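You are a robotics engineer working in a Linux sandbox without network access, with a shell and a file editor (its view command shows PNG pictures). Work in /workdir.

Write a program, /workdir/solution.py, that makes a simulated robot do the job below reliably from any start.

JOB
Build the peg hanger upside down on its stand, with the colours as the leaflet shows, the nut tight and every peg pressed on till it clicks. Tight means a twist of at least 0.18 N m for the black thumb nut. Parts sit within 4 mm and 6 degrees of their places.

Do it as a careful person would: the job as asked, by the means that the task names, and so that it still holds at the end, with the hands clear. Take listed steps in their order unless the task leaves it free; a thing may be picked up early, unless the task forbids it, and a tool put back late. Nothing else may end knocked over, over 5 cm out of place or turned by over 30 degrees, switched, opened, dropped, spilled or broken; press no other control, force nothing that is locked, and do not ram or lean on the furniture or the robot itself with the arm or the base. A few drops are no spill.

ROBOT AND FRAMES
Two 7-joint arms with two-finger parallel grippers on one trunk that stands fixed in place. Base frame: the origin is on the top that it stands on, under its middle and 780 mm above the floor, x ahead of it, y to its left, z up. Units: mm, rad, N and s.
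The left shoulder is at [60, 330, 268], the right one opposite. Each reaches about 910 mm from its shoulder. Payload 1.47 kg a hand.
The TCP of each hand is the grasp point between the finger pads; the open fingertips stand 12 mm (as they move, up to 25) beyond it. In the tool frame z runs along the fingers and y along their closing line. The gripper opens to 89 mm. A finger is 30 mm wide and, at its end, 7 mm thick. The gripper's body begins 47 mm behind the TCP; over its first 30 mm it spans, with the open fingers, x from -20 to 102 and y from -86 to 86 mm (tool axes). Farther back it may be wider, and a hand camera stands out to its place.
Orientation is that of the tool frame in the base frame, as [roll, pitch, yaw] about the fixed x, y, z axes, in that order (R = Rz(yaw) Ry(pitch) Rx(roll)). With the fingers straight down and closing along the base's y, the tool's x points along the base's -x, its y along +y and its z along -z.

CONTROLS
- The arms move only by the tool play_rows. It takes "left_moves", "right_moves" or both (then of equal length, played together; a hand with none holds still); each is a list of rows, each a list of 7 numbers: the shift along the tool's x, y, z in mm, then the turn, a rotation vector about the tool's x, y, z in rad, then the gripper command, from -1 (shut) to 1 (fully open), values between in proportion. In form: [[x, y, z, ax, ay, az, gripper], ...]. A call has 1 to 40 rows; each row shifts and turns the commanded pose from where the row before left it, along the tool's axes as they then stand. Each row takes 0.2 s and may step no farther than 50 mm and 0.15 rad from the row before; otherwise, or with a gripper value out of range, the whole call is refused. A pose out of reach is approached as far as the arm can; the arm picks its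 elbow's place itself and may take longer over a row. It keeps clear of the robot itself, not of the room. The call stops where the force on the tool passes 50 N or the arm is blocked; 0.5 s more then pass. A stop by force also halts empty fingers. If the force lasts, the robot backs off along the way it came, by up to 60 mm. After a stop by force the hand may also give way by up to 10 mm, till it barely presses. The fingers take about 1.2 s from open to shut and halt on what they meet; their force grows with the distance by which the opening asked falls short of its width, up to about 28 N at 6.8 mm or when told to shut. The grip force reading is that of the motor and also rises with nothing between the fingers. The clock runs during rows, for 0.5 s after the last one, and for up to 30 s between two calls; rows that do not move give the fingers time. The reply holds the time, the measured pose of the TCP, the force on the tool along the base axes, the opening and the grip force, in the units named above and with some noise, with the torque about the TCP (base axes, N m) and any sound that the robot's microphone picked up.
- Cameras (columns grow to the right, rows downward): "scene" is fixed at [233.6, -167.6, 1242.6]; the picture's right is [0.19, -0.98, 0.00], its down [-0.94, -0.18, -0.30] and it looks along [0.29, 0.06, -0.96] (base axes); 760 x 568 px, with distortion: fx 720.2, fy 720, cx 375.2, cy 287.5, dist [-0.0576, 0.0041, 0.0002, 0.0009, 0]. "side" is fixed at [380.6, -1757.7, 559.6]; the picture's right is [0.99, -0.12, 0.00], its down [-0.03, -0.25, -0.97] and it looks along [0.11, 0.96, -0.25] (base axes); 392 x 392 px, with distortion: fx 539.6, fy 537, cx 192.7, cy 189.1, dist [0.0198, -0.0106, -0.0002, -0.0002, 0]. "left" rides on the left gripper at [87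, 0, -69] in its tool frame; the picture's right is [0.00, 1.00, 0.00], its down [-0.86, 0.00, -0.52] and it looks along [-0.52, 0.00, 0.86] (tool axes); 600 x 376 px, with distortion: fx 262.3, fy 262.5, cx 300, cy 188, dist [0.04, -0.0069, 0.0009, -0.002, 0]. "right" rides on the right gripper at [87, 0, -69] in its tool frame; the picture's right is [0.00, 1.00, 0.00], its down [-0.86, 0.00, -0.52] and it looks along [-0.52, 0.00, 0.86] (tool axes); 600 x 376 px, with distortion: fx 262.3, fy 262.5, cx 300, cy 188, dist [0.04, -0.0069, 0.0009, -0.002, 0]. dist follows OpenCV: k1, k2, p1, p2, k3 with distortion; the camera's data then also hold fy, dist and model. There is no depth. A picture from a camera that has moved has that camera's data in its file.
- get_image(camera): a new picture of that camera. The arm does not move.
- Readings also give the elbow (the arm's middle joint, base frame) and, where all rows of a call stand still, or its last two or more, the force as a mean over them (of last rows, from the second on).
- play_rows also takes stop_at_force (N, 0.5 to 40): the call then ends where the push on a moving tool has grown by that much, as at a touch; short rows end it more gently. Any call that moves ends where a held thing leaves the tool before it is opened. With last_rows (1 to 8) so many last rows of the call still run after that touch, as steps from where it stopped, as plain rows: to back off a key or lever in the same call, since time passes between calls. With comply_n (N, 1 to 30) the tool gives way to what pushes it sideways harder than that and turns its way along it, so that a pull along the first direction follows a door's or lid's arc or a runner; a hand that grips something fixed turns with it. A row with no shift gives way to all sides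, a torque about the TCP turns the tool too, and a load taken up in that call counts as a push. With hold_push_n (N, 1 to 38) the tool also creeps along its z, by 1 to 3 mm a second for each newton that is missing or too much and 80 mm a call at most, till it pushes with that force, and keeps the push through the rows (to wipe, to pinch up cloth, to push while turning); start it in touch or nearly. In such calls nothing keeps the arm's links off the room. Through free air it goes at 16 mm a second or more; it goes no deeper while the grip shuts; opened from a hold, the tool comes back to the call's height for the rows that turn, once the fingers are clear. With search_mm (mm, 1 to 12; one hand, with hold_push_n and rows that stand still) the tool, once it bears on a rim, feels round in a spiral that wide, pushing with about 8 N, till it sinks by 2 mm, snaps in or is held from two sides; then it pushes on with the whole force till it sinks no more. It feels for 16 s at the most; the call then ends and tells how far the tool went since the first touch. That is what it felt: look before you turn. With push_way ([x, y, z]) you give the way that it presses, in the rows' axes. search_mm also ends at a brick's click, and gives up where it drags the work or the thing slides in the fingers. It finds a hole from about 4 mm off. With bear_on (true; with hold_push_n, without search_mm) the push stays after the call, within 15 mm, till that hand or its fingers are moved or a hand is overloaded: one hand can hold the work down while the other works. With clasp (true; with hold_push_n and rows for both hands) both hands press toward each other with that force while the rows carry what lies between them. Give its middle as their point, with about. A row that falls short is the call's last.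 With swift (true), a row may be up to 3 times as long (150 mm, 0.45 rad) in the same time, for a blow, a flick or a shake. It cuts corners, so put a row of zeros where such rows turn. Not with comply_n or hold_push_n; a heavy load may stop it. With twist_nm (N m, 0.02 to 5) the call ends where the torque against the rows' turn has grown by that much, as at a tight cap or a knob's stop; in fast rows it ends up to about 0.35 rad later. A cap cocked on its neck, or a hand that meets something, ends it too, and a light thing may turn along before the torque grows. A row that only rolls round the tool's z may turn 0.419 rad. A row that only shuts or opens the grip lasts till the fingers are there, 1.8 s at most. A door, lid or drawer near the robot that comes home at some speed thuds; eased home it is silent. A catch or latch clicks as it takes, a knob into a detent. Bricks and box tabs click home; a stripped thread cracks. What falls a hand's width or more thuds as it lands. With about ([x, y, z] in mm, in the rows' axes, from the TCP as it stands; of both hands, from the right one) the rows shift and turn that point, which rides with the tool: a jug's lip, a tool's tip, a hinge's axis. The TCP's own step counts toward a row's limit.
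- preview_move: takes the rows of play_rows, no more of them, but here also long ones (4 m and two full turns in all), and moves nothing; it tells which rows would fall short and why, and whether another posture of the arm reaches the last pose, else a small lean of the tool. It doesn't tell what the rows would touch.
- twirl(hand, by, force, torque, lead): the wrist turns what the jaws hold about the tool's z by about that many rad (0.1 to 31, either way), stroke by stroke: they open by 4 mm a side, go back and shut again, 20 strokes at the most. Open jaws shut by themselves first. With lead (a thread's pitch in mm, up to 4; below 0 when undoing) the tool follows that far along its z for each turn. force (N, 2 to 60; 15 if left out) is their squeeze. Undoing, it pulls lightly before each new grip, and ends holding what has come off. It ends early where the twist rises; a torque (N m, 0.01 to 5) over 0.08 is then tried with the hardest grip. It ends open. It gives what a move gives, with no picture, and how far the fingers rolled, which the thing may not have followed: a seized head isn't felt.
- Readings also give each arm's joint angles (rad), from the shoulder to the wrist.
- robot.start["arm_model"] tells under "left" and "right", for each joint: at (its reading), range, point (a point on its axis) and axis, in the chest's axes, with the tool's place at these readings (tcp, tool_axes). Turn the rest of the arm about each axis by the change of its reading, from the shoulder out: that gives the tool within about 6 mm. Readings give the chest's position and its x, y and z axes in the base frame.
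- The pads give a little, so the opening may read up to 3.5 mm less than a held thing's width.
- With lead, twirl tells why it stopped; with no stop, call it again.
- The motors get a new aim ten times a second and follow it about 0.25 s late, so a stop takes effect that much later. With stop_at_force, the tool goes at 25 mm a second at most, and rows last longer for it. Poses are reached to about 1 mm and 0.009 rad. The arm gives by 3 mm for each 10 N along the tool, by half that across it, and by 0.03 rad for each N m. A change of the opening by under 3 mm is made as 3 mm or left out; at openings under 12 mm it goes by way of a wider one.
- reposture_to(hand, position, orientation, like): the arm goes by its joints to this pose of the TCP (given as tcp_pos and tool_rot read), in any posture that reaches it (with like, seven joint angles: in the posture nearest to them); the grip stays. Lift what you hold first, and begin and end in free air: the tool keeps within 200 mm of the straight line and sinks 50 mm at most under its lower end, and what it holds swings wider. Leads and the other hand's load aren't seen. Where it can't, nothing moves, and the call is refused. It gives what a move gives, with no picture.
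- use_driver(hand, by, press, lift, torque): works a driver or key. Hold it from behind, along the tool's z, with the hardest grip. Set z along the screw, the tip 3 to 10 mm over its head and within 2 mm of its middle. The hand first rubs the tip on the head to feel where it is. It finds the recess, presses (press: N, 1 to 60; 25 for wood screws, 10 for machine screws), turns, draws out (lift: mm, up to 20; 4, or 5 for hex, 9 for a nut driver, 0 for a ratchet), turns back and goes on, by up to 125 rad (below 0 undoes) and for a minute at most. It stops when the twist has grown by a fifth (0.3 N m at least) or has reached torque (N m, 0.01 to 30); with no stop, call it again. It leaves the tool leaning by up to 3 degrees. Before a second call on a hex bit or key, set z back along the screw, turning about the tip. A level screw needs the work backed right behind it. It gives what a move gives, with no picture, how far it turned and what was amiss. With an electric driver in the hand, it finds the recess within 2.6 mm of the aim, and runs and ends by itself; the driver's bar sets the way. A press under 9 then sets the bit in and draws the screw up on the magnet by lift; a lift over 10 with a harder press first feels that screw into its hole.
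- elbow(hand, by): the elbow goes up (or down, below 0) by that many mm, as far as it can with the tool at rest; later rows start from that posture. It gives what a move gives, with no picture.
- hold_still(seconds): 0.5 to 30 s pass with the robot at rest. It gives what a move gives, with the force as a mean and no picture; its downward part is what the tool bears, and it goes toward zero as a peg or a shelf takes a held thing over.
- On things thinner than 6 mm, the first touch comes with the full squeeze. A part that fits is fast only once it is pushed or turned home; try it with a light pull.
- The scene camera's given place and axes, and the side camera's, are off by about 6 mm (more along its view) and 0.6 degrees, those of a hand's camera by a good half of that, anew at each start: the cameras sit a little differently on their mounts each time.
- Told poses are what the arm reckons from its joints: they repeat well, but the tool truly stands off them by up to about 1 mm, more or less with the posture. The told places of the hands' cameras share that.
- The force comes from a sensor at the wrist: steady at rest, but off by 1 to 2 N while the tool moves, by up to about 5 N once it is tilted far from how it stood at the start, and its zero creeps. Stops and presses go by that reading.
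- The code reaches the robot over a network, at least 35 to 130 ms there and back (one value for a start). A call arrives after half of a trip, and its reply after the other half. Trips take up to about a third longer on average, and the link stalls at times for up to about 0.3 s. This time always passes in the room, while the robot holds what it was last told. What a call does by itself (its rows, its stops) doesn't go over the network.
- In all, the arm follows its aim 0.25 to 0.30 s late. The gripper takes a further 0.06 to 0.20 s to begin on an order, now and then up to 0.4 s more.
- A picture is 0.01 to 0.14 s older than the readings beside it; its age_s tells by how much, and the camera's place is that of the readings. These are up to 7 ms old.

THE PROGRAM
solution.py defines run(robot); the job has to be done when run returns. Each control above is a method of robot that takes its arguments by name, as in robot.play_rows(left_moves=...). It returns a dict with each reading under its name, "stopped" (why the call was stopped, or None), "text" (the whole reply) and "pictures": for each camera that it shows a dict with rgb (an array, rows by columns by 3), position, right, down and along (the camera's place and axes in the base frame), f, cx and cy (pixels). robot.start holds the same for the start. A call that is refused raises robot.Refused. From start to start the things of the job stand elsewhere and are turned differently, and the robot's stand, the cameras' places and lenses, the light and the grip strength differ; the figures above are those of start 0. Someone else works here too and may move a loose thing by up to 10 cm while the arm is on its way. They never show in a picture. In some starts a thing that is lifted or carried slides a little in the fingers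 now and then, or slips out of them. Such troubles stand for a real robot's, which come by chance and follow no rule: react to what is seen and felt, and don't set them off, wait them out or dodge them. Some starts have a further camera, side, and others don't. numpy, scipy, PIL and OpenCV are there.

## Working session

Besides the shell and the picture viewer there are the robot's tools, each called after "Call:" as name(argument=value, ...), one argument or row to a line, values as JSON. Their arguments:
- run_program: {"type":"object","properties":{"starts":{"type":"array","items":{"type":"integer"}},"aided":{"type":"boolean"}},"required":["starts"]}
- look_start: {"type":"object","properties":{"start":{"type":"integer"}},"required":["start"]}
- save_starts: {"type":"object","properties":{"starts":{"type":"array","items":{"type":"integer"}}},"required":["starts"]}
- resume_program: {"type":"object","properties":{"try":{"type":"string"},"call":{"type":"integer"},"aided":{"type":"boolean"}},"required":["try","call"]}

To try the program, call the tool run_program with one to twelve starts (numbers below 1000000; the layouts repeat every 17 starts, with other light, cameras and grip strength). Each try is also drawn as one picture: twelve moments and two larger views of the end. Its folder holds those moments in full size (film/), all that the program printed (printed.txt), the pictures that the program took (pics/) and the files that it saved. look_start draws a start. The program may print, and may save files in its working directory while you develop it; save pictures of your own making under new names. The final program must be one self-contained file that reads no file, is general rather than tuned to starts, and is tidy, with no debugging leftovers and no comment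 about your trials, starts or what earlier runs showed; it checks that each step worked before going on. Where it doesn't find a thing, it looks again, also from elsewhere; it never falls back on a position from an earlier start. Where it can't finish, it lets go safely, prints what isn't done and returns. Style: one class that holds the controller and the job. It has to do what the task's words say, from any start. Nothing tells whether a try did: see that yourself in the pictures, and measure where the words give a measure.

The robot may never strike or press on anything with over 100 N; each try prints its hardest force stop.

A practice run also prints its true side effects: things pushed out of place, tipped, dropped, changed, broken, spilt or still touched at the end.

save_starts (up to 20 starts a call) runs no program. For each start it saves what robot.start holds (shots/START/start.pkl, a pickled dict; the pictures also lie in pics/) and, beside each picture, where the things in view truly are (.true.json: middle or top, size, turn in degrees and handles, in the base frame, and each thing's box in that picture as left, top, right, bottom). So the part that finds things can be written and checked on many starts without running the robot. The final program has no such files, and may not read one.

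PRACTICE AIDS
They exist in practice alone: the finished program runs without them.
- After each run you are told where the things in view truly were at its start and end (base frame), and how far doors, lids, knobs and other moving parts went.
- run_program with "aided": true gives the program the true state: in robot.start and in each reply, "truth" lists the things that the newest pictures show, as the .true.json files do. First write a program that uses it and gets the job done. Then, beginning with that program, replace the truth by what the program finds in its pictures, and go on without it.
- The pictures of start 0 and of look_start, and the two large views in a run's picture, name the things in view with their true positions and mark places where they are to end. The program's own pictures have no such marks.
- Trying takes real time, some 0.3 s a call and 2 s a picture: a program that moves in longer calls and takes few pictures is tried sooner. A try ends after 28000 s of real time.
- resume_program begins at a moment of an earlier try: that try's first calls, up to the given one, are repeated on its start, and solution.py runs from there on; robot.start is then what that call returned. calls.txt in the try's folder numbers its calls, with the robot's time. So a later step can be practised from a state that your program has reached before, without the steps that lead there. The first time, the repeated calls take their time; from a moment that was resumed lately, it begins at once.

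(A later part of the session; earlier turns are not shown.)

```bash
cd /workdir/dev; cat b_see.py
```

```text
    # Pictures

    @staticmethod
    def told_pose(picture):
        pose = frame(picture['position'])
        left, _, right = np.linalg.svd(np.array([picture[axis] for axis in ('right', 'down', 'along')]).T)
        pose[:3, :3] = left @ right
        return pose

    def take_view(self, overhead=False):
        """A new picture by the working hand or the scene camera, with its colours measured against the wood."""
        camera = 'scene' if overhead else self.hand.name
        picture = self.robot.get_image(camera=camera)['pictures'][camera]
        rgb = np.asarray(picture['rgb'], np.float32)
        red, green, blue = cv2.split(np.log(cv2.GaussianBlur(rgb, (0, 0), 0.7) + 8))
        tone = cv2.merge([red - green, blue - green, green])
        if camera not in self.wood:
            wood, pixels = np.float32([0.16, -0.3, 5.0]), tone[::4, ::4].reshape(-1, 3)
            for radius in (0.15, 0.1, 0.06, 0.06):
                near = (norm(pixels[:, :2] - wood[:2], axis=1) < radius) & (pixels[:, 2] > 4.3)
                wood = np.median(pixels[near], axis=0) if near.any() else wood
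            self.wood[camera] = wood
        view = SimpleNamespace(
            pose=self.told_pose(picture), hand=None, fingers=[], rgb=rgb, tone=tone - self.wood[camera],
            focus=np.array([picture['f'], picture.get('fy', picture['f'])]),
            centre=np.array([picture['cx'], picture['cy']]), lens=picture.get('dist', (0, 0, 0, 0)))
        if not overhead:
            view.hand, view.pose = self.hand, self.hand.offset @ view.pose
            view.tool = view.pose @ inverse(self.hand.camera)
            view.fingers = list(carry(view.tool, finger_blocks(self.width)))
        return view

    @staticmethod
    def camera(view, mount_error=None):
        if view.hand is None:
            return view.pose
        return view.pose @ (view.hand.mount_error if mount_error is None else mount_error)

    def project(self, view, points, mount_error=None):
        camera = self.camera(view, mount_error)
        local = (points - camera[:3, 3]) @ camera[:3, :3]
        x, y = np.moveaxis(local[..., :2] / np.maximum(local[..., 2:], 1.0), -1, 0)
        k1, k2, p1, p2 = view.lens[:4]
        square = np.minimum(x * x + y * y, 3.0)
        gain = 1 + k1 * square + k2 * square ** 2 + 2 * p1 * y + 2 * p2 * x
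        return np.stack([x * gain + p2 * square, y * gain + p1 * square], -1) * view.focus + view.centre

    @staticmethod
    def sample(image, pixels):
        columns, rows = np.moveaxis(np.clip(pixels, -10, 5000).astype(np.float32), -1, 0)
        return cv2.remap(image, columns, rows, cv2.INTER_LINEAR, borderMode=cv2.BORDER_REPLICATE)

    def in_sight(self, view, points, blocks=()):
        pixels = self.project(view, points)
        seen = ((pixels > 4) & (pixels < np.array(view.rgb.shape[1::-1]) - 5)).all(1)
        seen[seen] = ~hidden(self.camera(view)[:3, 3], points[seen], view.fingers + list(blocks))
        return seen

    def paint(self, views, points, colour, blocks=()):
        """How much each point of a grid shows the colour, and whether any view sees it."""
        total, weights = np.zeros((2,) + points.shape[:2], np.float32)
        for view in views:
            seen = self.in_sight(view, points.reshape(-1, 3), blocks).reshape(points.shape[:2])
            weight = seen * (300 / norm(points - view.pose[:3, 3], axis=2)) ** 3
            total += weight * COLOURS[colour](*cv2.split(self.sample(view.tone, self.project(view, points))))
            weights += weight
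        return total / (weights + 1e-9), weights > 0

    def search(self, views, plane, xs, ys, colour, footprint, heights=(0,), yaws=(0,), blocks=(), step=2.0):
        """Places on a plane where the colour fills the footprint but not its surroundings, best first."""
        x, y = np.meshgrid(np.arange(*xs, step), np.arange(*ys, step))
        layers = [self.paint(views, carry(plane, np.dstack([x, y, np.full_like(x, z)])), colour, blocks)
                  for z in heights]
        seen = np.any([layer[1] for layer in layers], axis=0).astype(np.float32)
        shown = np.min([np.where(layer[1], layer[0], 1) for layer in layers], axis=0) * seen
        length, width, radius = footprint
        span = np.arange(-((length + 6 * step) // step), (length + 6 * step) // step + 1) * step
        offsets = np.dstack(np.meshgrid(span, span))
        scores = []
        for yaw in yaws:
            beyond = abs(offsets @ spin(yaw)[:2, :2]) - (length - radius, width - radius)
            distance = norm(np.maximum(beyond, 0), axis=2) + np.minimum(beyond.max(2), 0) - radius
            (inside, inside_seen), (around, around_seen) = (
                [cv2.filter2D(image, -1, np.float32(mask / mask.sum()), borderType=cv2.BORDER_CONSTANT)
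                 for image in (shown, seen)]
                for mask in (distance < -step / 2, (distance > 2 * step) & (distance < 5 * step)))
            scores.append(inside / np.maximum(inside_seen, 0.7) - around / np.maximum(around_seen, 0.3))
        best, yaw_index = np.max(scores, axis=0), np.argmax(scores, axis=0)
        places = []
        while len(places) < 12 and best.max() > 0.25:
            at = np.unravel_index(best.argmax(), best.shape)
            place = frame((x[at], y[at], 0), yaws[yaw_index[at]] * Z)
            places.append(plane @ place)
            local = abs(carry(inverse(place), np.dstack([x, y, 0 * x])))
            best[(local[..., 0] < length + 8) & (local[..., 1] < width + 5)] = 0
        return places

    def outline(self, view, pose, shape, blocks):
        """The points in sight on a convex shape's outline, with their pixels and outward normals."""
        local = carry(inverse(self.camera(view)) @ pose, shape)
        if local[:, 2].min() < 15:
            return None
        flat = np.float32(local[:, :2] / local[:, 2:] * view.focus)
        ring = cv2.convexHull(flat, returnPoints=False)[:, 0]
        ring = np.append(ring, ring[0])
        along = np.append(0, np.cumsum(norm(np.diff(flat[ring], axis=0), axis=1)))
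        stops = np.linspace(0, along[-1], int(np.clip(along[-1] / 3, 10, 160)), endpoint=False)
        before, points, after = (
            np.stack([np.interp((stops + shift) % along[-1], along, axis) for axis in shape[ring].T], 1)
            for shift in (-1.5, 0, 1.5))
        first, pixels, last = (self.project(view, carry(pose, row)) for row in (before, points, after))
        keep = (unit(pixels - first) * unit(last - pixels)).sum(1) > 0.75
        keep &= self.in_sight(view, carry(pose, points), blocks)
        return (points[keep], pixels[keep], unit(last - first)[keep, ::-1] * (1, -1)) if keep.any() else None

    def edges(self, view, pixels, normals, colour, reach):
        """Where on each normal the edge of that colour lies, and how clear it is."""
        steps = np.arange(-reach - 3, reach + 3.1, 0.5)
        line = pixels[:, None] + normals[:, None] * steps[:, None]
        aside = (normals[:, ::-1] * (1, -1))[:, None]
        rgb, tone = (sum(self.sample(image, line + k * aside) for k in (-1, 0, 1)) / 3
                     for image in (view.rgb, view.tone))
        logs = np.log(rgb + 12)
        score = ramp(norm(logs[:, 4:-8] - logs[:, 8:-4], axis=2), 0.02, 0.8) ** 0.7
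        if colour:
            share = COLOURS[colour](*cv2.split(tone))
            inner, outer = (share[:, :-12] + share[:, 3:-9]) / 2, (share[:, 9:-3] + share[:, 12:]) / 2
            score = 0.7 * (inner - outer) + 0.4 * score * inner * (inner > outer)
        best = (score * (1 - 0.4 * (steps[6:-6] / reach) ** 2)).argmax(1)
        rows = np.arange(len(best))
        light = (rgb[rows[:, None], best[:, None] + np.arange(2, 11)] / 100) ** 2
        slope = np.einsum('nkc,nc->nk', np.diff(light, axis=1), light[:, -1] - light[:, 0])
        slope = np.maximum(slope - 0.4 * slope.max(1, keepdims=True), 0) + 1e-9
        offsets = steps[best + 6] + slope @ np.arange(-1.75, 2, 0.5) / slope.sum(1)
        return pixels + normals * offsets[:, None], ramp(score[rows, best], 0.12, 0.4)

    def align(self, views, outlines, pose, spread, reaches=(8, 5, 3, 2), blocks=(), calibrate=False):
        """Move a body until its outlines lie on the edges in the views.

        spread is how far each of its shifts and turns may be off, reaches how many pixels each round
        looks for edges. With calibrate, the error of the hand camera's mount is fitted as well.
        The result tells which share of the outlines was confirmed, in all and shape by shape.
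        """
        edge_blur, mount_spread = 0.4, (6, 6, 6, 0.012, 0.012, 0.012) if calibrate else ()
        spread = np.concatenate([spread, mount_spread, [edge_blur]])
        state, fit = np.zeros(len(spread)), SimpleNamespace(pose=pose, support=0.0, count=0, shares={})

        def poses(values):
            values = values * spread
            return pose @ frame(values[:3], values[3:6]), frame(values[6:9], values[9:12]) if calibrate else None

        def misses(values):
            body, mount_error = poses(values)
            return edge_blur * values[-1] + np.concatenate([
                ((self.project(view, carry(body, points), mount_error) - found) * normals).sum(1)
                for view, points, found, normals in matches])

        for reach in reaches:
            matches, clarity, owners = [], [], []
            for view, (index, (shape, colour)) in itertools.product(views, enumerate(outlines)):
                line = self.outline(view, fit.pose, shape, blocks)
                if line:
                    points, pixels, normals = line
                    found, clear = self.edges(view, pixels, normals, colour, reach)
                    matches.append((view, points, found, normals))
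                    clarity += list(clear)
                    owners += [index] * len(clear)
            if not matches:
                break
            miss, clarity, change = misses(state), np.array(clarity), np.zeros(len(state))
            slopes = np.stack([misses(state + 1e-3 * step) - miss for step in np.eye(len(state))], 1) * 1e3
            for scale in np.geomspace(reach, max(0.2 * reach, 0.8), 6):
                weighted = slopes.T * 0.3 * clarity / (1 + ((miss + slopes @ change) / scale) ** 2) ** 2
                change = -np.linalg.solve(weighted @ slopes + np.eye(len(state)), weighted @ miss + state)
            state += change
            fit.pose, mount = poses(state)
            if calibrate:
                self.hand.mount_error = mount
            good = (abs(miss + slopes @ change) < 1.3) & (clarity > 0.3)
            fit.support, fit.count = good.mean(), good.sum()
            fit.shares = {index: good[np.equal(owners, index)].mean() for index in set(owners)}
        return fit

    # Finding things

    def fixed_blocks(self, but=None):
        """The stand, the leaflet and what is built so far."""
        blocks = list(carry(self.stand, STAND)) + list(carry(self.hub, HUB))
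        if self.leaflet is not None:
            blocks += list(carry(self.leaflet, [SHEET, LEAFLET_PROP]))
        return blocks + self.blocks_of(without(self.built, but))

    @staticmethod
    def blocks_of(parts):
        return [corners for part in parts for corners in carry(part.pose, PARTS[part.name].blocks)]

    def load_blocks(self):
        return list(carry(self.tool @ self.held.grip, PARTS[self.held.name].blocks)) if self.held else []

    def guess_stands(self, views):
        """Green discs of the hub's size with a wooden board round them, best first."""
        plate_level = frame((STAND_HEIGHT + BOARD_THICKNESS) * Z)
        x, y = np.meshgrid(np.arange(BOARD_X[0] - 35, BOARD_X[1] + 36, 10.0),
                           np.arange(BOARD_Y[0] - 35, BOARD_Y[1] + 36, 10.0))
        on_board = (x > BOARD_X[0]) & (x < BOARD_X[1]) & (y > BOARD_Y[0]) & (y < BOARD_Y[1])
        grid, guesses = np.dstack([x, y, np.full_like(x, -STAND_HEIGHT)]), []

        def board_score(pose):
            wood = self.paint(views, carry(pose, grid), 'wood')[0]
            return wood[on_board].mean() - wood[~on_board].mean()

        for place in self.search(views, plate_level, (100, 900), (-700, 700), 'green', (32, 32, 32), step=3.0)[:6]:
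            for step, count in ((6 * DEGREE, 30), (DEGREE, 4)):
                place = max((place @ spin(k * step) for k in range(-count, count + 1)), key=board_score)
            guesses.append(place)
        return [place for place in sorted(guesses, key=board_score, reverse=True) if board_score(place) > 0.2]

    def calibrate(self, views):
        """Fit the stand's place and the camera's mount together; True if the stand is confirmed."""
        rim = self.align(views, HUB_RIM, self.stand, (20, 20, 1, 0, 0, 0), (30, 15, 8, 3), calibrate=True)
        fit = self.align(views, STAND_OUTLINES, rim.pose, (20, 20, 2, 0, 0, 0.1), (14, 8, 5, 3, 2), calibrate=True)
        self.stand, self.hub = fit.pose, fit.pose @ frame(0.5 * Z, QUARTER / 2 * Z)
        return fit.support > 0.55 and self.measure_hub(views)

    def measure_hub(self, views, blocks=()):
        """The hub has some play in its stand, so it is measured anew by its rim and ribs."""
        blocks = self.blocks_of(self.built) + list(blocks)
        rim = self.align(views, HUB_RIM, self.hub, (1.5, 1.5, 0, 0, 0, 0), (5, 3), blocks)
        fit = self.align(views, HUB_OUTLINES, rim.pose, (1, 1, 0, 0, 0, 0.03), (3, 2, 2), blocks)
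        if fit.support < 0.5 or fit.count < 8:
            return False
        self.hub = fit.pose
        return True

    def find_leaflet(self, views):
        """Its foot is where paper meets the board; the sheet's outline gives the rest."""
        blocks, half = list(carry(self.stand, STAND)), LEAFLET_WIDTH / 2
        fits = []
        for place in self.search(views, self.board, (-450, 450), (20, 260), 'paper', (half, 30, 0),
                                 yaws=np.radians(np.arange(-20, 21, 2)), blocks=blocks, step=4.0)[:4]:
            guess = place @ frame(-30 * Y, LEAFLET_SLOPE * X)
            fits.append(self.align(views, [(SHEET, 'paper')], guess, (20, 10, 10, 0.05, 0.02, 0.05),
                                   (25, 15, 8, 4, 3), blocks))
        best = max(fits, key=lambda fit: fit.count, default=None)
        if best and best.support > 0.4:
            self.leaflet = best.pose
        return self.leaflet is not None

    def read_leaflet(self, views):
        """The peg colours from the middle outward, by their spread in the picture of the finished hanger."""
        x, y = np.meshgrid(np.arange(-66, 66, 0.7), np.arange(12, 98, 0.7))
        points, blocks = carry(self.leaflet, np.dstack([x, y, 0 * x])), list(carry(self.stand, STAND))
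        hues, votes = {'red': 0, 'yellow': -62, 'blue': 118}, []
        for view in views:
            seen = self.in_sight(view, points.reshape(-1, 3), blocks).reshape(x.shape)
            if seen.mean() < 0.7:
                continue
            tone = self.sample(view.tone, self.project(view, points))
            red, blue, _ = cv2.split(tone - np.median(tone[seen], axis=0))
            inked = seen & (np.hypot(red, blue) > 0.22)
            spreads = {}
            for colour, hue in hues.items():
                match = inked & (abs(wrap(np.arctan2(blue, red) - hue * DEGREE)) < 22 * DEGREE)
                match = cv2.erode(np.uint8(match), np.ones((3, 3))) > 0
                if match.sum() > 10:
                    spreads[colour] = np.ptp(np.percentile(x[match], (3, 97)))
            if len(spreads) == len(hues) and np.diff(sorted(spreads.values())).min() > 15:
                votes.append(tuple(sorted(spreads, key=spreads.get)))
        return max(votes, key=votes.count, default=None)

    def on_board(self, pose):
        x, y, _ = carry(inverse(self.board), pose[:3, 3])
        return BOARD_X[0] < x < BOARD_X[1] and BOARD_Y[0] < y < BOARD_Y[1]

    def rested(self, name, attitude, middle):
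        """The part in that attitude with its middle over that point, resting on the board or the table."""
        outline = carry(attitude, PARTS[name].rough[0][0])
        ground = self.board[2, 3] - (0 if self.on_board(frame(middle)) else BOARD_THICKNESS)
        return shifted(attitude, (*(middle - outline.mean(0))[:2], ground - outline[:, 2].min()))

    def examine(self, name, guess, views, blocks):
        """The part near the guess, lying level or propped on an edge; None if it is not there."""
        model = PARTS[name]
        corners, turning = model.rough[0][0], np.array(model.turning)

        def fine_fit(pose, spread):
            fits = [self.align(views, model.fine, pose @ spin(yaw), spread, (5, 4, 3, 2, 2), blocks)
                    for yaw in ((0, np.pi) if name == 'arm' else (0,))]
            for fit in fits:
                fit.score = (fit.support + np.mean(list(fit.shares.values()) or [0])) / 2 * (fit.count > 14)
            return max(fits, key=lambda fit: fit.score)

        rough = self.align(views, model.rough, guess, (6, 6, 6, *turning), (10, 7, 5, 3), blocks)
        if rough.support < 0.4:
            return None
        up = np.eye(3)[abs(rough.pose[2, :3]).argmax()]
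        leaning = rough.pose[:3, :3] @ up * np.sign(rough.pose[2, :3] @ up)
        level = frame(turn=unit(np.cross(leaning, Z)) * np.arccos(min(leaning[2], 1))) @ rough.pose
        level = self.rested(name, level, carry(rough.pose, corners).mean(0))
        fit = fine_fit(level, (*(3 - 2.3 * up), *(turning * up)))
        pose, score = fit.pose, fit.score + 0.06
        if score < 1:
            free = fine_fit(rough.pose, (3, 3, 3, *turning))
            rise = (carry(rough.pose, corners) - carry(level, corners))[:, 2]
            if free.score > score and (rise.max() > 4 or np.ptp(rise) > 6):
                pose, score = free.pose, free.score
        score -= 0 if self.on_board(pose) else 0.2
        return SimpleNamespace(name=name, pose=pose, score=score, views=views) if score > 0.62 else None

    def find(self, name, views, near=None, rise=0):
        """Note the loose parts of that name that lie so high over the board, and forget those that are gone."""
        model, wanted = PARTS[name], self.unbuilt(name)
        others = [part for part in self.loose if part.name != name]
        blocks = self.fixed_blocks() + self.blocks_of(others)
        xs, ys = np.add(BOARD_X, (-110, 110)), np.add(BOARD_Y, (-50, 110))
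        if near is not None:
            xs, ys = (value + np.array([-190, 190]) for value in carry(inverse(self.board), near[:3, 3])[:2])

        def showing(pose):
            close = sorted(views, key=lambda view: apart(view.pose, pose))
            return [view for view in close if self.in_sight(view, carry(pose, [10 * Z]), blocks)[0]][:4]

        found = [part for part in self.loose if part.name == name and (rise or not showing(part.pose))]
        for heights, footprint, attitudes in model.looks:
            if sum(part.score > 0.85 for part in found) >= wanted:
                break
            yaws = np.radians(np.arange(0, 180, 4)) if footprint[0] > footprint[1] else (0,)
            places = self.search(views, shifted(self.board, rise * Z), xs, ys, model.colour, footprint, heights, yaws,
                                 blocks)
            parts = [self.examine(name, shifted(self.rested(name, place @ attitude, place[:3, 3]), rise * Z),
                                  showing(place), blocks) for place in places[:wanted + 4] for attitude in attitudes]
            parts, found = sorted(filter(None, found + parts), key=lambda part: -part.score), []
            for part in parts:
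                if not found or gap(self.blocks_of([part]), self.blocks_of(found)) > -4:
                    found.append(part)
        self.loose = others + found[:wanted]

    @staticmethod
    def misfit(name, first, second):
        """How far a part's corners lie apart in two poses."""
        corners = PARTS[name].blocks[0]
        return norm(carry(first, corners) - carry(second, corners), axis=1).max()

    def fit_in_hand(self, view, grip, spread, reaches):
        """The held part's fit in the tool frame; it can only shift and turn between the pads."""
        pads = frame(15 * Z)
        in_pads = inverse(pads) @ grip
        outlines = [(carry(in_pads, shape), colour) for shape, colour in PARTS[self.held.name].fine]
        fit = self.align([view], outlines, view.tool @ pads, (spread, 0.5, spread, 0.004, spread / 40, 0.004), reaches)
        fit.pose = inverse(view.tool) @ fit.pose @ in_pads
        return fit

    def measure_grip(self, view):
        """Follow a slide in the fingers. From so close, only the change since the grip can be trusted."""
        part = self.held
        kept = self.fit_in_hand(view, part.seen_grip, 0.4, (3, 2, 2))
        slid = self.fit_in_hand(view, part.seen_grip, 4, (14, 9, 5, 3, 2))
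        if slid.support > kept.support + 0.15 and slid.count > kept.count + 12:
            part.grip, part.seen_grip = slid.pose @ inverse(part.seen_grip) @ part.grip, slid.pose

    def fit_built(self, part, guess, views, spread, reaches):
        """The fit of a part of the hanger; None if it is not seen near the guess."""
        blocks = self.blocks_of(without(self.built, part)) + list(carry(self.hub, HUB[-1:])) + self.load_blocks()
        fit = self.align(views, PARTS[part.name].fine, guess, spread, reaches, blocks)
        return fit if fit.support > 0.5 and fit.count > 14 else None

    def measure_built(self, part, views, spread=(1.5, 1.5, 0.3, 0, 0, 0.02), reaches=(6, 4, 3, 2, 2)):
        """Follow a part of the hanger, which may have shifted a little, with the pegs that it bears."""
        fit = self.fit_built(part, part.pose, views, spread, reaches)
        if fit:
            part.pose = fit.pose
            for peg in self.pegs_on(part):
                peg.pose = self.place_of(peg.seat)
        return bool(fit)

    def measure_hanger(self, views):
        """Once the nut is tight the hanger is one body, which can turn and shift a little in the stand."""
        outlines = [(carry(inverse(self.hub) @ arm.pose, shape), colour)
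                    for arm in self.built_parts('arm') for shape, colour in PARTS['arm'].fine]
        blocks = self.blocks_of(part for part in self.built if part.name != 'arm')
        fit = self.align(views, outlines, self.hub, (1.5, 1.5, 0, 0, 0, 0.04), (12, 8, 4, 2), blocks)
        if fit.support > 0.4:
            change, self.hub = fit.pose @ inverse(self.hub), fit.pose
            for part in self.built:
                part.pose = change @ part.pose

    def measure_seat(self, seat, view):
        return self.measure_built(seat.on, [view]) if seat.on else self.measure_hub([view], self.load_blocks())

    def sits(self, part, views):
        """Whether a part is seen to lie level with its hole over its seat."""
        place, hole = self.place_of(part.seat), frame(ARM_HOLE * X * (part.name == 'arm'))
        guess = place @ hole @ spin(heading(part.pose[:, 0]) - heading(place[:, 0])) @ inverse(hole)
        fit = self.fit_built(part, guess, views, (3, 3, 2, 0.01, 0.03, 0.05), (10, 7, 5, 3, 2, 2))
        if fit is None:
            return False
        corners = PARTS[part.name].blocks[0]
        height = abs(carry(fit.pose, corners) - carry(place, corners))[:, 2].max()
        if height > 3.5 or norm((fit.pose @ hole - place @ hole)[:2, 3]) > 4:
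            part.pose = fit.pose
            return False
        part.pose = frame((*fit.pose[:2, 3], place[2, 3]), heading(fit.pose[:, 0]) * Z)
        self.measure_built(part, views, reaches=(3, 2))
        return True
```

```bash
cd /workdir/dev; cat c_move.py
```

```text
    # Moving

    def call(self, control, **arguments):
        self.reading = getattr(self.robot, control)(**arguments)
        self.heard += ''.join(line for line in self.reading['text'].splitlines() if line.startswith('heard'))

    def moves(self, rows):
        return {f'{self.hand.name}_moves': rows}

    def play(self, poses, step=45.0, **options):
        """Move through the poses; False if the hand was stopped or fell short, or the arm touched something."""
        rows = rows_through([self.aim, *poses, poses[-1]], self.opening, step)
        for first in range(0, len(rows), 40):
            self.call('play_rows', **self.moves(rows[first:first + 40]), **options)
            hindered = self.reading['stopped'] or 'leant on' in self.reading['text']
            if hindered or 'out of reach' in self.reading['text']:
                break
        miss = apart(self.tool, poses[-1]) + 100 * norm(turn_of(inverse(self.tool) @ poses[-1]))
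        arrived = miss < 6 and not hindered
        self.aim = poses[-1] if arrived else self.tool
        return arrived

    def creep(self, goal, step=5.0, force=6.0):
        """Go slowly from where the hand truly is to the goal; False if it touches something on the way."""
        self.aim = self.tool
        return self.play([goal], step, stop_at_force=force)

    def set_opening(self, opening):
        self.opening = min(opening, FULL_OPENING)
        self.call('play_rows', **self.moves(rows_through([self.aim, self.aim], self.opening)))

    def wrist_of(self, tool):
        """The wrist's place, counted from the shoulder."""
        along = tool[:3, 2]
        behind = tool[:3, 3] - WRIST_BEHIND * along - self.hand.shoulder
        return behind - WRIST_ASIDE * unit(behind - (behind @ along) * along)

    def limbs_at(self, tool, fingers):
        """The boxes of the hand and of the forearm, with the elbow up."""
        wrist = self.wrist_of(tool)
        span = norm(wrist)
        corner = np.arccos(np.clip((span ** 2 + LOWER_ARM ** 2 - UPPER_ARM ** 2) / (2 * span * LOWER_ARM), -1, 1))
        slope = corner + FOREARM_KINK - np.arcsin(wrist[2] / span)
        forearm = frame(self.hand.shoulder + wrist, heading(wrist) * Z) @ frame(turn=(slope - QUARTER) * Y)
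        return np.concatenate([carry(tool, HAND + fingers), carry(forearm, FOREARM)])

    def bearing(self, tool):
        return heading(tool[:3, 3] - self.hand.shoulder)

    def wrist_turn(self, tool):
        """Roughly the angle of the last joint, counted as on the right arm."""
        return wrap(self.bearing(tool) - yaw_and_lean(tool)[0])

    def raised(self, tool, height):
        """The tool at that height, or as near to it as the arm reaches."""
        wrist = self.wrist_of(tool)
        headroom = np.sqrt(max((ARM_SPAN - 12) ** 2 - wrist[:2] @ wrist[:2], 0)) - wrist[2]
        return shifted(tool, max(min(height - tool[2, 3], headroom), 0) * Z)

    def room_at(self, tool, obstacles):
        """The distance of the hand, with what it holds, from the obstacles."""
        load = list(carry(self.held.grip, PARTS[self.held.name].blocks)) if self.held else []
        opening = self.width if self.held else max(self.width, self.opening)
        return gap(self.limbs_at(tool, finger_blocks(opening) + load), obstacles)

    def level_line(self, goal):
        """Poses from here to the goal that turn the wrist the way its range allows."""
        (yaw, lean), (_, last_lean) = yaw_and_lean(self.aim), yaw_and_lean(goal)
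        joint = -self.hand.side * self.read('joint angles')[6]
        turn = joint + wrap(self.wrist_turn(self.aim) - joint)
        swing = self.bearing(goal) - self.bearing(self.aim) + turn - self.wrist_turn(goal)
        count = int(max(apart(self.aim, goal) / 40, np.hypot(swing, norm(last_lean - lean)) / 0.13)) + 2
        return [shifted(pointing_down(yaw + share * swing, lean + share * (last_lean - lean)),
                        (1 - share) * self.aim[:3, 3] + share * goal[:3, 3]) for share in np.linspace(0, 1, count)]

    def cross(self, goal):
        """Go up and across, at the lowest clear height, to over the goal."""
        obstacles, line = self.obstacles(), self.level_line(goal)

        def tightness(route):
            return max(22 - min(self.room_at(pose, obstacles) for pose in route.poses), 0)

        routes = [SimpleNamespace(cost=height / 100, poses=[self.raised(pose, height) for pose in line])
                  for height in (150, 185, 220, 255, 290, 340)]
        route, _ = cheapest(routes, tightness)
        return self.play(route.poses[:1] + route.poses)

    def ease_arm(self):
        """Hold the tool upright at an easy distance from the shoulder."""
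        way = (self.aim[:3, 3] - self.hand.shoulder) * (1, 1, 0)
        place = self.aim[:3, 3] + unit(way) * np.clip(norm(way), 380, 600) - way
        self.cross(shifted(pointing_down(yaw_and_lean(self.aim)[0]), place))

    def travel(self, goal):
        """Go up, across and down to the goal; False if that fails or the load is lost."""
        loaded = bool(self.held)
        for attempt in range(3):
            if attempt:
                self.ease_arm()
            if self.cross(goal) and (apart(self.aim, goal) < 0.1 or self.play([goal], 30)):
                return True
            if loaded and not self.still_holding():
                break
        return False

    def reach_cost(self, *poses):
        """Ask the robot whether it gets through the poses, coming from above; infinite if not."""
        line = [self.raised(pose, 185) for pose in self.level_line(poses[0])]
        rows = rows_through([self.aim, *line[:-1:4], line[-1], *poses], self.opening, 1000, 1.0)
        return np.inf if 'fall short' in self.robot.preview_move(**self.moves(rows))['text'] else 0

    def still_holding(self):
        if self.held and abs(self.width - self.held.width) > min(4, self.held.width / 2):
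            print(f'The {self.held.name} part slipped out of the fingers.')
            self.held = None
        return bool(self.held)

    def park(self):
        """Take the working hand to where it waits, high up beside its shoulder."""
        place = frame(self.hand.shoulder + REST * (1, self.hand.side, 1))
        self.opening = FULL_OPENING
        if not self.travel(place @ pointing_down(self.bearing(place))):
            raise RuntimeError(f'the {self.hand.name} hand does not get out of the way')

    def use(self, hand):
        if hand is not self.hand:
            self.park()
            self.hand = hand
            self.aim, self.opening = self.tool, self.width

    def hands_for(self, pose):
        """Both hands, the nearer one first; the working hand keeps its turn where that matters little."""
        return sorted((self.left, self.right),
                      key=lambda hand: norm(pose[:3, 3] - hand.shoulder) - 80 * (hand is self.hand))

    def facing(self, pose):
        """The frame on the board under a pose, with its x pointing away from the shoulder."""
        return frame((*pose[:2, 3], self.board[2, 3]), self.bearing(pose) * Z)

    def viewpoint(self, ground, x, y, height, yaw, pitch):
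        """The tool with the camera at that place over the ground, or higher where there is no room."""
        tool = pointing_down(yaw * DEGREE, pitch * DEGREE * Y)
        tool = ground @ shifted(tool, (x, y, height) - carry(tool, self.hand.camera[:3, 3]))
        while gap(self.limbs_at(tool, finger_blocks(FULL_OPENING)), self.obstacles()) < 15:
            tool = shifted(tool, 15 * Z)
        return tool

    def view_from(self, tool):
        self.opening = FULL_OPENING
        self.travel(tool)
        return self.take_view()

    def views_over(self, ground, places):
        return [self.view_from(self.viewpoint(ground, *place)) for place in places]

    def view_down_on(self, spot):
        """A view from straight over a spot; None if the hand does not get there."""
        options = [SimpleNamespace(cost=index, tool=self.viewpoint(self.facing(spot), 0, 0, SEARCH_HEIGHT, *attitude))
                   for index, attitude in enumerate(SEARCH_ATTITUDES)]
        best, _ = cheapest(options, lambda option: self.strain(option.tool, [], self.obstacles()),
                           lambda option: self.reach_cost(option.tool))
        return best and self.view_from(best.tool)

    # Planning

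    def obstacles(self, but=None):
        if self.stand is None:
            return []
        return self.fixed_blocks(but) + self.blocks_of(without(self.loose, but)) + self.pins

    def strain(self, tool, fingers, obstacles):
        """How awkward a pose is for the room, the reach and the wrist; infinite where it cannot be taken."""
        span, turn = norm(self.wrist_of(tool)), abs(self.wrist_turn(tool))
        limbs = self.limbs_at(tool, fingers)
        if span > ARM_SPAN - 5 or turn > 2.9 or tool[2, 2] > -STEEP or gap(limbs, carry(self.board, GROUND)) < 0.7:
            return np.inf
        way_in = [carry(backed(tool, HOVER, rise), HAND + fingers) for rise in (0, 50)]
        room = gap(np.concatenate([limbs, *way_in]), obstacles)
        return np.inf if room < 0.5 else 60 * ramp(room, 3, 0.5) + 30 * (
            ramp(room, 14, 2) + ramp(span, ARM_SPAN - 45, ARM_SPAN) + ramp(span, 230, 130) + ramp(turn, 2.2, 2.9)
            + ramp(-tool[2, 2], 0.7, STEEP))

    def grasps(self, part):
        """The ways to grip a part, with the lowest corner of the pads just over its underside."""
        model, axes = PARTS[part.name], part.pose[:3, :3]
        upright = np.argmax(abs(axes[2]))
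        down = -axes[:, upright] * np.sign(axes[2, upright])
        for (point, line, width, room, cost), side, pitch in itertools.product(model.handles, (1, -1), PITCHES):
            middle, across = carry(part.pose, point), side * axes @ line
            along = unit(across[2] * across - Z)
            attitude = np.eye(4)
            attitude[:3, :3] = np.transpose([np.cross(across, along), across, along]) @ frame(turn=pitch * Y)[:3, :3]
            slant, _, steepness = down @ attitude[:3, :3]
            if abs(across[2]) > 0.45 or steepness < 0.5:
                continue
            depth = min(((carry(part.pose, model.blocks[0]) - middle) @ down).max() - 2, room)
            cost += 30 * abs(slant) + 20 * abs(across[2]) + 8 * (pitch < 0)
            cannot_stand_it_up = attitude[:3, 2] @ axes[:, 2] > -STEEP
            cost += 120 * cannot_stand_it_up
            if part.name == 'arm':
                cost += 15 * (attitude[:3, 0] @ axes[:, 0] > 0)
            for play, lift, offset, extra in FINGER_SETTINGS:
                aside = np.clip(39 * slant * (depth < 20) + offset, -13, 13)
                beyond = min((depth - lift - 15 * abs(slant) + aside * slant) / steepness, 11)
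                if beyond > -3:
                    tool = shifted(attitude, middle - carry(attitude, (aside, 0, fingertip(width) - beyond)))
                    yield SimpleNamespace(cost=cost + extra, grip=inverse(tool) @ part.pose, width=width,
                                          opening=width + play)

    def grasp_strain(self, part, grasp, obstacles):
        tool = part.pose @ inverse(grasp.grip)
        repeats = sum(apart(tool, failed) + 80 * norm(turn_of(inverse(tool) @ failed)) < 25
                      for failed in self.failed_grasps)
        return 25 * repeats + self.strain(tool, finger_blocks(grasp.opening, fingertip(grasp.width)), obstacles)

    def grasp_cost(self, part, more_obstacles=()):
        """The cost of the best grasp by the hand whose turn it would be."""
        obstacles = self.obstacles(but=part) + list(more_obstacles)
        working, self.hand = self.hand, self.hands_for(part.pose)[0]
        _, cost = cheapest(list(self.grasps(part)), lambda grasp: self.grasp_strain(part, grasp, obstacles))
        self.hand = working
        return cost

    def place_of(self, seat):
        return (seat.on.pose if seat.on else self.hub) @ seat.offset

    def tool_on(self, seat, grasp):
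        return shifted(self.place_of(seat), 1.5 * Z) @ inverse(grasp.grip)

    def best_seat(self, grasp, seats, obstacles, *extras):
        """The seat that suits this grip best, and its cost."""
        fingers = finger_blocks(grasp.width + 12, fingertip(grasp.width))
        return cheapest(seats, lambda seat: self.strain(self.tool_on(seat, grasp), fingers, obstacles), *extras)

    def seat_reach_cost(self, seat):
        tool = self.tool_on(seat, self.held)
        return self.reach_cost(backed(tool, LOOKOUT, PARTS[self.held.name].entry + 10), tool)

    def plan(self, part, seats=()):
        """The best grasp that the arm can reach and that, if seats are given, fits one of them."""
        obstacles = self.obstacles(but=part)

        def reach_cost(grasp):
            tool = part.pose @ inverse(grasp.grip)
            return self.reach_cost(backed(tool, HOVER), tool)

        return cheapest(list(self.grasps(part)), lambda grasp: self.grasp_strain(part, grasp, obstacles),
                        lambda grasp: self.best_seat(grasp, seats, obstacles)[1] if seats else 0, reach_cost)[0]

    def spare_seats(self, part):
        """Places on the board with room round them, clear of the hanger; a part that lay may be laid down again."""
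        corners, obstacles, seats = PARTS[part.name].blocks, self.obstacles(), []
        attitudes = [np.eye(4)] + [part.pose] * int(part.pose[2, 2] < 0.5)
        turns = np.arange(0, 4, 1 if part.name == 'arm' else 0.5) * QUARTER
        for x, y, turn, attitude in itertools.product(range(-320, 321, 32), range(-150, 61, 30), turns, attitudes):
            place = self.rested(part.name, self.board @ spin(turn) @ attitude, carry(self.board, (x, y, 0)))
            outline = carry(inverse(self.board) @ place, corners[0])[:, :2]
            if (norm(outline, axis=1).min() > 170 and abs(outline[:, 0]).max() < BOARD_X[1] - 15
                    and outline[:, 1].min() > BOARD_Y[0] + 15):
                room = gap(carry(place, corners), obstacles)
                cost = 100 - 2 * room + apart(place, self.tool) / 20 + 300 * (attitude is part.pose)
                if room > 12:
                    seats.append(SimpleNamespace(cost=cost, on=SimpleNamespace(pose=place), offset=np.eye(4)))
        return seats
```

```bash
cd /workdir/dev; cat d_job.py
```

```text
    # Handling parts

    def hunt(self, name, near):
        """Look for parts of that name from one spot after another, beginning near the given pose."""
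        spots, views = [near] + [self.board @ frame(spot) for spot in SEARCH_SPOTS], []
        for hand in self.hands_for(near):
            self.use(hand)
            for spot in sorted(spots, key=lambda spot: apart(spot, near)):
                view = self.view_down_on(spot)
                if view:
                    spots, views = without(spots, spot), views[-3:] + [view]
                    self.find(name, views)
                if self.missing(name) <= 0:
                    return
        views = self.views_over(self.facing(self.stand), HANGER_VIEWS)
        for rise in (STAND_HEIGHT + 4, STAND_HEIGHT + DISC_HEIGHT, STAND_HEIGHT + NUT_HEIGHT):
            self.find(name, views, self.stand, rise)

    def pegs_on(self, part):
        return [peg for peg in self.built if peg.seat.on is part]

    def built_parts(self, name):
        return [part for part in self.built if part.name == name]

    def unbuilt(self, name):
        return self.needed[name] - len(self.built_parts(name))

    def missing(self, name):
        return self.unbuilt(name) - sum(part.name == name for part in self.loose)

    def close_on(self, part, grasp):
        """Come down and shut the fingers on a part; where that fails, rise again."""
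        tool = part.pose @ inverse(grasp.grip)
        if self.creep(backed(tool, HOVER - 10)) and self.creep(backed(tool, 18)) and self.creep(tool, 3):
            self.set_opening(0)
            if abs(self.width - grasp.width) < 4:
                error = inverse(self.tool) @ tool
                part.grip, part.width = frame(error[:3, 3] * (1, 0, 1), turn_of(error) * Y) @ grasp.grip, self.width
                self.held = part
                return True
            self.set_opening(grasp.opening)
        self.failed_grasps.append(tool)
        self.play([backed(tool, HOVER)], 15)
        return False

    def hover(self, part, grasp):
        tool, self.opening = part.pose @ inverse(grasp.grip), grasp.opening
        if self.travel(backed(tool, HOVER)):
            return True
        self.failed_grasps.append(tool)
        return False

    def pick(self, part, seats=()):
        """Look at the part from close by, grip it and lift it; False if it has moved or the grip failed."""
        for hand in self.hands_for(part.pose):
            self.use(hand)
            grasp = self.plan(part, seats) or (seats and self.plan(part))
            if grasp:
                break
        else:
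            self.loose = without(self.loose, part)
            return False
        if not self.hover(part, grasp):
            return False
        view, obstacles = self.take_view(), self.obstacles(but=part)
        seen = self.examine(part.name, part.pose, [view], obstacles)
        if seen is None:
            self.loose = without(self.loose, part)
            self.find(part.name, [view], part.pose)
            return False
        if min(abs(pose[2, :3]).max() for pose in (part.pose, seen.pose)) < np.cos(5 * DEGREE):
            seen = self.examine(part.name, part.pose, [view, *part.views[:3]], obstacles) or seen
        moved, part.pose, part.views = self.misfit(part.name, part.pose, seen.pose), seen.pose, seen.views
        if moved > 6 or self.grasp_strain(part, grasp, obstacles) == np.inf:
            return False
        if self.close_on(part, grasp):
            self.loose = without(self.loose, part)
            part.seen_grip = self.fit_in_hand(self.take_view(), part.grip, 2, (8, 5, 3, 2)).pose
            return self.lift()
        view = self.take_view()
        for name in self.needed:
            self.find(name, [view], part.pose)
        return False

    def lift(self):
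        """Raise the gripped part, then draw back along the fingers or, where that is tighter, straight up."""
        if self.play([backed(self.aim, 0, 12)], 4):
            obstacles = self.obstacles()
            ways = [[backed(self.aim, share * back, share * rise) for share in (0.3, 0.6, 1)]
                    for back, rise in ((HOVER - 12, 0), (0, HOVER - 12))]
            self.play(max(ways, key=lambda way: min(6, *(self.room_at(pose, obstacles) for pose in way)))[-1:], 15)
        if self.still_holding() and norm(self.wrist_of(self.aim)[:2]) < 180:
            self.ease_arm()
        return self.still_holding()

    def fetch(self, name, seats=()):
        """Get a part of that name into the hand, first of all one that lies astray on the hanger."""
        for _ in range(8):
            if self.missing(name) > 0:
                self.hunt(name, self.tool)
            parts = [part for part in self.loose if part.name == name]
            if not parts:
                raise RuntimeError(f'no {name} part is to be seen')
            astray = [part for part in parts if part.pose[2, 3] > self.stand[2, 3] - 20]
            if self.pick(min(astray or parts, key=self.grasp_cost), seats):
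                return
        raise RuntimeError(f'the {name} part could not be picked up')

    def lower(self, place, entry):
        """Bring the held part down on a place; how high over it the part comes to bear.

        Each of the short legs before the entry makes up for the error that the last one left.
        """
        goal = place @ inverse(self.held.grip)
        if all(self.creep(backed(goal, 0, entry + rise), step, force)
               for rise, step, force in ((14, 5, 5), (8, 3, 4), (4.5, 2, 4), (1.5, 1.5, 4))):
            self.creep(backed(goal, 0, -6), 1.0, 3)
        return self.tool[2, 3] - goal[2, 3]

    def feel_in(self):
        """Bear on the rim that the held part has met and feel round for the way in; how far it sank."""
        start = self.aim = self.tool
        self.call('play_rows', **self.moves(rows_through([start] * 4, self.opening)), hold_push_n=8, search_mm=4,
                  push_way=(-start[2, :3]).tolist())
        self.aim = self.tool
        return start[2, 3] - self.tool[2, 3]

    def release(self):
        """Let the held part go and draw back to where the camera sees it."""
        part, self.held = self.held, None
        part.pose = self.tool @ part.grip
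        self.set_opening(part.width + 12)
        self.aim = self.tool
        self.play([backed(self.aim, 0, 20)], 5)
        self.play([backed(self.aim, HOVER - 10)], 20)
        return part

    def put_aside(self):
        """Set the held part down where there is room to grip it anew."""
        part = self.held

        def regrip_cost(seat):
            laid = SimpleNamespace(name=part.name, pose=self.place_of(seat))
            return np.inf if laid.pose[2, 2] < 0.5 and self.grasp_cost(laid) > 110 else 0

        seat, _ = self.best_seat(part, self.spare_seats(part), self.obstacles(), regrip_cost, self.seat_reach_cost)
        if seat is None:
            raise RuntimeError(f'there is no room to set the {part.name} part down')
        if self.travel(backed(self.place_of(seat) @ inverse(part.grip), 0, HOVER)):
            self.measure_grip(self.take_view())
            self.lower(self.place_of(seat), 0)
        if self.still_holding():
            self.loose.append(self.release())

    def insert(self, seats):
        """Bring the held part onto the seat that suits its grip best; that seat, or None."""
        part, entry = self.held, PARTS[self.held.name].entry
        for nudge in NUDGES:
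            seat, _ = self.best_seat(part, seats, self.obstacles(), self.seat_reach_cost)
            if seat is None:
                break
            lookout = backed(self.place_of(seat) @ inverse(part.grip), LOOKOUT, entry + 10)
            near = any(nudge) and apart(self.aim, lookout) < 110
            if not (self.play([lookout], 20) if near else self.travel(lookout)):
                seats = without(seats, seat)
            elif self.still_holding():
                view = self.take_view()
                self.measure_grip(view)
                self.measure_seat(seat, view)
                self.heard = ''
                height = self.lower(self.place_of(seat) @ frame((*nudge, 0)), entry)
                for _ in range(2):
                    if self.still_holding() and SEATED < height < entry + 2 and not self.clicked:
                        height -= self.feel_in()
                if self.still_holding() and (-5 < height < SEATED or self.clicked):
                    return seat
                self.play([backed(self.aim, 0, max(entry + 10 - height, 5))], 4)
            if not self.still_holding():
                break
        return None

    def press(self):
        """Push down harder and harder till the peg clicks, giving way to the sideways load."""
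        start, unloaded, pushed = self.tool, self.force, np.zeros(3)
        load = np.zeros(3)
        while not self.clicked and load[2] < PRESS_LIMIT and start[2, 3] - self.tool[2, 3] < 6:
            shift = np.append(load[:2] / 2, -3.5)
            self.push(shift)
            pushed += shift
            load = self.force - unloaded
        self.push(-pushed)
        self.aim = self.tool
        return self.clicked

    def push(self, shift):
        rows = rows_through([self.aim] + [shifted(self.aim, shift)] * 3, self.opening, 6)
        self.call('play_rows', **self.moves(rows))

    def press_from_above(self, peg):
        """Press on the top of a peg with shut fingers, where the grip on its sides has not made it click."""
        top = carry(peg.pose, (PARTS[peg.name].height + fingertip(0)) * Z)
        tool, self.opening = shifted(pointing_down(self.bearing(peg.pose)), top), 0
        if self.travel(backed(tool, 25)):
            self.creep(backed(tool, -6), 2, 3)
            self.press()
            self.play([backed(self.aim, 25)], 10)
        return self.clicked

    def skew(self, pose):
        """How far an arm points off its aim. Tightening turns the hub to the end of its play, but not the arms."""
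        off_diagonal = wrap(heading(pose[:, 0]) - heading(self.stand[:, 0]) - QUARTER / 2, QUARTER)
        return off_diagonal if self.tight else off_diagonal + HUB_PLAY

    def hub_shift(self):
        """How far the hanger lies off the stand's middle, once it is one body."""
        return (self.hub - self.stand)[:3, 3] * (1, 1, 0) * self.tight

    def stray(self, arm):
        """How far the outer stud of an arm lies off its aim."""
        radius = PIN_RADIUS - ARM_HOLE + ARM_STUDS[1]
        return norm(self.hub_shift() + radius * self.skew(arm.pose) * arm.pose[:3, 1])

    def swing(self, pivot, angle):
        """Turn what the hand holds about an upright axis."""
        self.creep(frame(pivot) @ spin(angle) @ frame(-pivot) @ self.tool, 1, 10)

    def aim_arm(self):
        """Swing the loose arm in the hand about its pin."""
        pose = self.tool @ self.held.grip
        self.swing(carry(pose, ARM_HOLE * X), -self.skew(pose))

    def inspect(self):
        """Look at the hanger from two sides, in doubt from four, measure it anew and note what sits on its seat."""
        views = []
        for places in (HANGER_VIEWS[:2], HANGER_VIEWS[2:]):
            views += self.views_over(self.facing(self.stand), places)
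            if self.tight:
                self.measure_hanger(views)
            else:
                self.measure_hub(views)
            for part in self.built:
                part.seated = self.sits(part, views)
            if all(part.seated for part in self.built):
                return
        if self.built_parts('disc') and not any(arm.seated for arm in self.built_parts('arm')):
            raise RuntimeError('the hanger has left its place on the stand')

    def mount(self, name):
        """Fetch a part, put it on a free seat and see that it sits there."""
        for _ in range(8):
            seats = self.free_seats(name)
            self.fetch(name, seats)
            seat = self.insert(seats)
            if seat is None:
                if self.held:
                    self.put_aside()
                continue
            if name == 'arm':
                self.aim_arm()
            clicked = name in PEG_COLOURS and self.press()
            part = self.release()
            part.seat, part.seated, part.fast = seat, False, clicked or name not in PEG_COLOURS
            self.built.append(part)
            self.inspect()
            if part.seated or clicked:
                part.fast = part.fast or self.press_from_above(part)
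                return
            self.loose.append(self.built.pop())
        raise RuntimeError(f'the {name} part does not go onto its seat')

    # The job

    def survey(self):
        """Find the stand and the parts, and read the pegs' colours off the leaflet."""
        self.use(self.right)
        for overhead in (True, False, True):
            for guess in self.guess_stands([self.take_view(overhead)])[:2]:
                self.stand = self.hub = guess
                self.wood, self.hand.mount_error = {}, np.eye(4)
                views = self.views_over(self.board, BOARD_VIEWS) + self.views_over(self.facing(guess), STAND_VIEWS)
                colours = self.calibrate(views) and self.find_leaflet(views) and self.read_leaflet(views)
                if colours:
                    self.needed.update(zip(colours, (1, 4, 4)))
                    for name in self.needed:
                        self.find(name, views)
                    self.pins = [carry(part.pose, PEG_PIN) for part in self.loose if part.name in PEG_COLOURS]
                    return
        raise RuntimeError('the stand and the leaflet are not to be seen')

    def match_hands(self):
        """Calibrate the left hand's camera too, and make that hand find the stand where the right one does."""
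        self.use(self.left)
        stand, hub = self.stand, self.hub
        for _ in range(2):
            confirmed = self.calibrate(self.views_over(self.facing(stand), STAND_VIEWS))
            seen, self.stand, self.hub = self.stand, stand, hub
            if confirmed:
                self.hand.offset = stand @ inverse(seen)
                self.aim = self.hand.offset @ self.aim
                self.use(self.right)
                return
        raise RuntimeError('the left hand does not see the stand')

    def clear_round_stand(self):
        """Move the parts aside that the hand could not reach well once the arms are on."""
        arms = self.blocks_of(SimpleNamespace(name='arm', pose=self.hub @ offset) for offset in ARM_SEATS)

        def hemmed_in(part):
            return part.name not in PEG_COLOURS and self.grasp_cost(part, arms) > max(45, self.grasp_cost(part) + 10)

        for _ in range(12):
            for name in self.needed:
                if self.missing(name) > 0:
                    self.hunt(name, self.board @ frame(BOARD_X[0] * X))
            part = min(filter(hemmed_in, self.loose), key=self.grasp_cost, default=None)
            if part is None:
                break
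            if self.pick(part):
                self.put_aside()

    def bears_twist(self):
        """Grip the nut and turn it on slowly; True if it stands the proof torque."""
        self.set_opening(0)
        self.call('play_rows', **self.moves([[0, 0, 0, 0, 0, 0.004, -1]] * 40), twist_nm=PROOF_TORQUE)
        self.aim = self.tool
        return 'torque grew' in (self.reading['stopped'] or '')

    def tighten(self):
        """Run the nut down the thread, gripping it anew about its measured axis each time."""
        nut, = self.built_parts('nut')
        for _ in range(9):
            tool = shifted(pointing_down(self.bearing(nut.pose)), nut.pose[:3, 3] + (fingertip(28) + 4) * Z)
            self.opening = 42
            if not (self.travel(backed(tool, HOVER)) and
                    self.measure_built(nut, [self.take_view()], (1.5, 1.5, 1, 0, 0, 0))):
                continue
            tool[:3, 3] = nut.pose[:3, 3] + (fingertip(28) + 4) * Z
            if self.creep(backed(tool, 25)) and self.creep(backed(tool, 10), 3) and self.creep(tool, 2):
                self.call('twirl', hand=self.hand.name, by=13, lead=THREAD_PITCH, torque=NUT_TORQUE)
                self.aim, self.opening = self.tool, self.width
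                travel = nut.pose[2, 3] - self.hub[2, 3] - NUT_HEIGHT
                sunk = min(self.reading['fingers rolled'] * THREAD_PITCH / (2 * np.pi), travel)
                nut.pose = shifted(nut.pose, -sunk * Z)
                self.tight = 'torque asked for' in self.reading['text'] and travel - sunk < 2.5 and self.bears_twist()
                self.set_opening(42)
            self.play([backed(self.aim, HOVER)], 15)
            if self.tight:
                nut.seat.offset = frame(NUT_HEIGHT * Z, -QUARTER / 2 * Z)
                nut.pose = self.place_of(nut.seat)
                self.inspect()
                return
        raise RuntimeError('the nut does not come tight')

    def straighten(self, limit):
        """Swing the arms, the worst first, till all their outer studs are within the limit; False if that fails.

        A clamped arm takes the hanger along. It is led by its outer peg to the end of the hub's play,
        where it lines up with the hub, and from there back to the middle. The middle peg centres the hanger.
        """
        for _ in range(10):
            arm = max(self.built_parts('arm'), key=self.stray)
            if self.stray(arm) < limit:
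                return True
            skew, shift = self.skew(arm.pose), self.hub_shift()
            bearer = self.built_parts('nut')[0] if norm(shift) > SHIFT_LIMIT else arm
            handle = [bearer, *self.pegs_on(bearer)][-1]
            grasp = self.plan(handle)
            if grasp and self.hover(handle, grasp) and self.close_on(handle, grasp):
                if bearer is not arm:
                    self.creep(shifted(self.tool, -shift), 1, 10)
                elif self.tight:
                    for angle in (-skew - np.sign(skew) * HUB_PLAY, np.sign(skew) * HUB_PLAY):
                        self.swing(self.hub[:3, 3], angle)
                else:
                    self.aim_arm()
                self.release()
            self.inspect()
        return False

    def free_seats(self, name):
        """The seats for the next part of that name; a peg is best turned as the leaflet draws it."""
        def seats(on, offset, turns, cost=0):
            return [SimpleNamespace(on=on, offset=offset @ spin(turn * DEGREE), cost=cost) for turn in turns]

        if name == 'arm':
            return seats(None, ARM_SEATS[len(self.built)], (0,))
        if name not in PEG_COLOURS:
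            return seats(None, frame({'disc': DISC_HEIGHT, 'nut': THREAD_START}[name] * Z), range(0, 360, 15))
        ring = [colour for colour in self.needed if colour in PEG_COLOURS].index(name)
        stud = frame((ARM_STUDS[ring - 1], 0, PARTS['arm'].height) if ring else (STEM_HEIGHT - NUT_HEIGHT) * Z)
        return [seat for on in self.built_parts('arm' if ring else 'nut')
                if all(peg.name != name for peg in self.pegs_on(on))
                for seat in seats(on, stud, (0, 180)) + seats(on, stud, (45, 90, 135, 225, 270, 315), 50)]

    def build(self):
        """The leaflet's steps: the arms, the disc, the nut, then the pegs from the middle outward."""
        if self.leaflet is None:
            self.survey()
            self.match_hands()
        for name in self.needed:
            while self.unbuilt(name):
                if name == 'arm':
                    self.clear_round_stand()
                self.mount(name)
            if name == 'nut' and not self.tight:
                self.straighten(LOOSE_LIMIT)
                self.tighten()
        self.straight = self.straighten(FINAL_LIMIT)

    def withdraw(self):
        """Set down what the hand still holds and take the hand well clear."""
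        if self.still_holding():
            try:
                self.put_aside()
            except RuntimeError:
                self.lower(self.rested(self.held.name, self.tool @ self.held.grip, self.tool[:3, 3]), 0)
                self.release()
        self.park()

    def not_done(self):
        items = [f'{self.unbuilt(name)} x {name} not mounted' for name in self.needed if self.unbuilt(name)]
        items += [f'{part.name} part not seen on its seat' for part in self.built if not part.seated]
        items += [f'{part.name} peg not clicked on' for part in self.built if not part.fast]
        return items + ['nut not tight'] * (not self.tight) + ['arms not lined up'] * (not self.straight)

    def run(self):
        for step in (self.build, self.withdraw):
            try:
                step()
            except Exception as trouble:
                print(f'Stopped: {trouble}.')
        print(f'Not done: {", ".join(self.not_done())}.' if self.not_done() else 'The peg hanger is built.')


def run(robot):
    PegHangerBuilder(robot).run()
```

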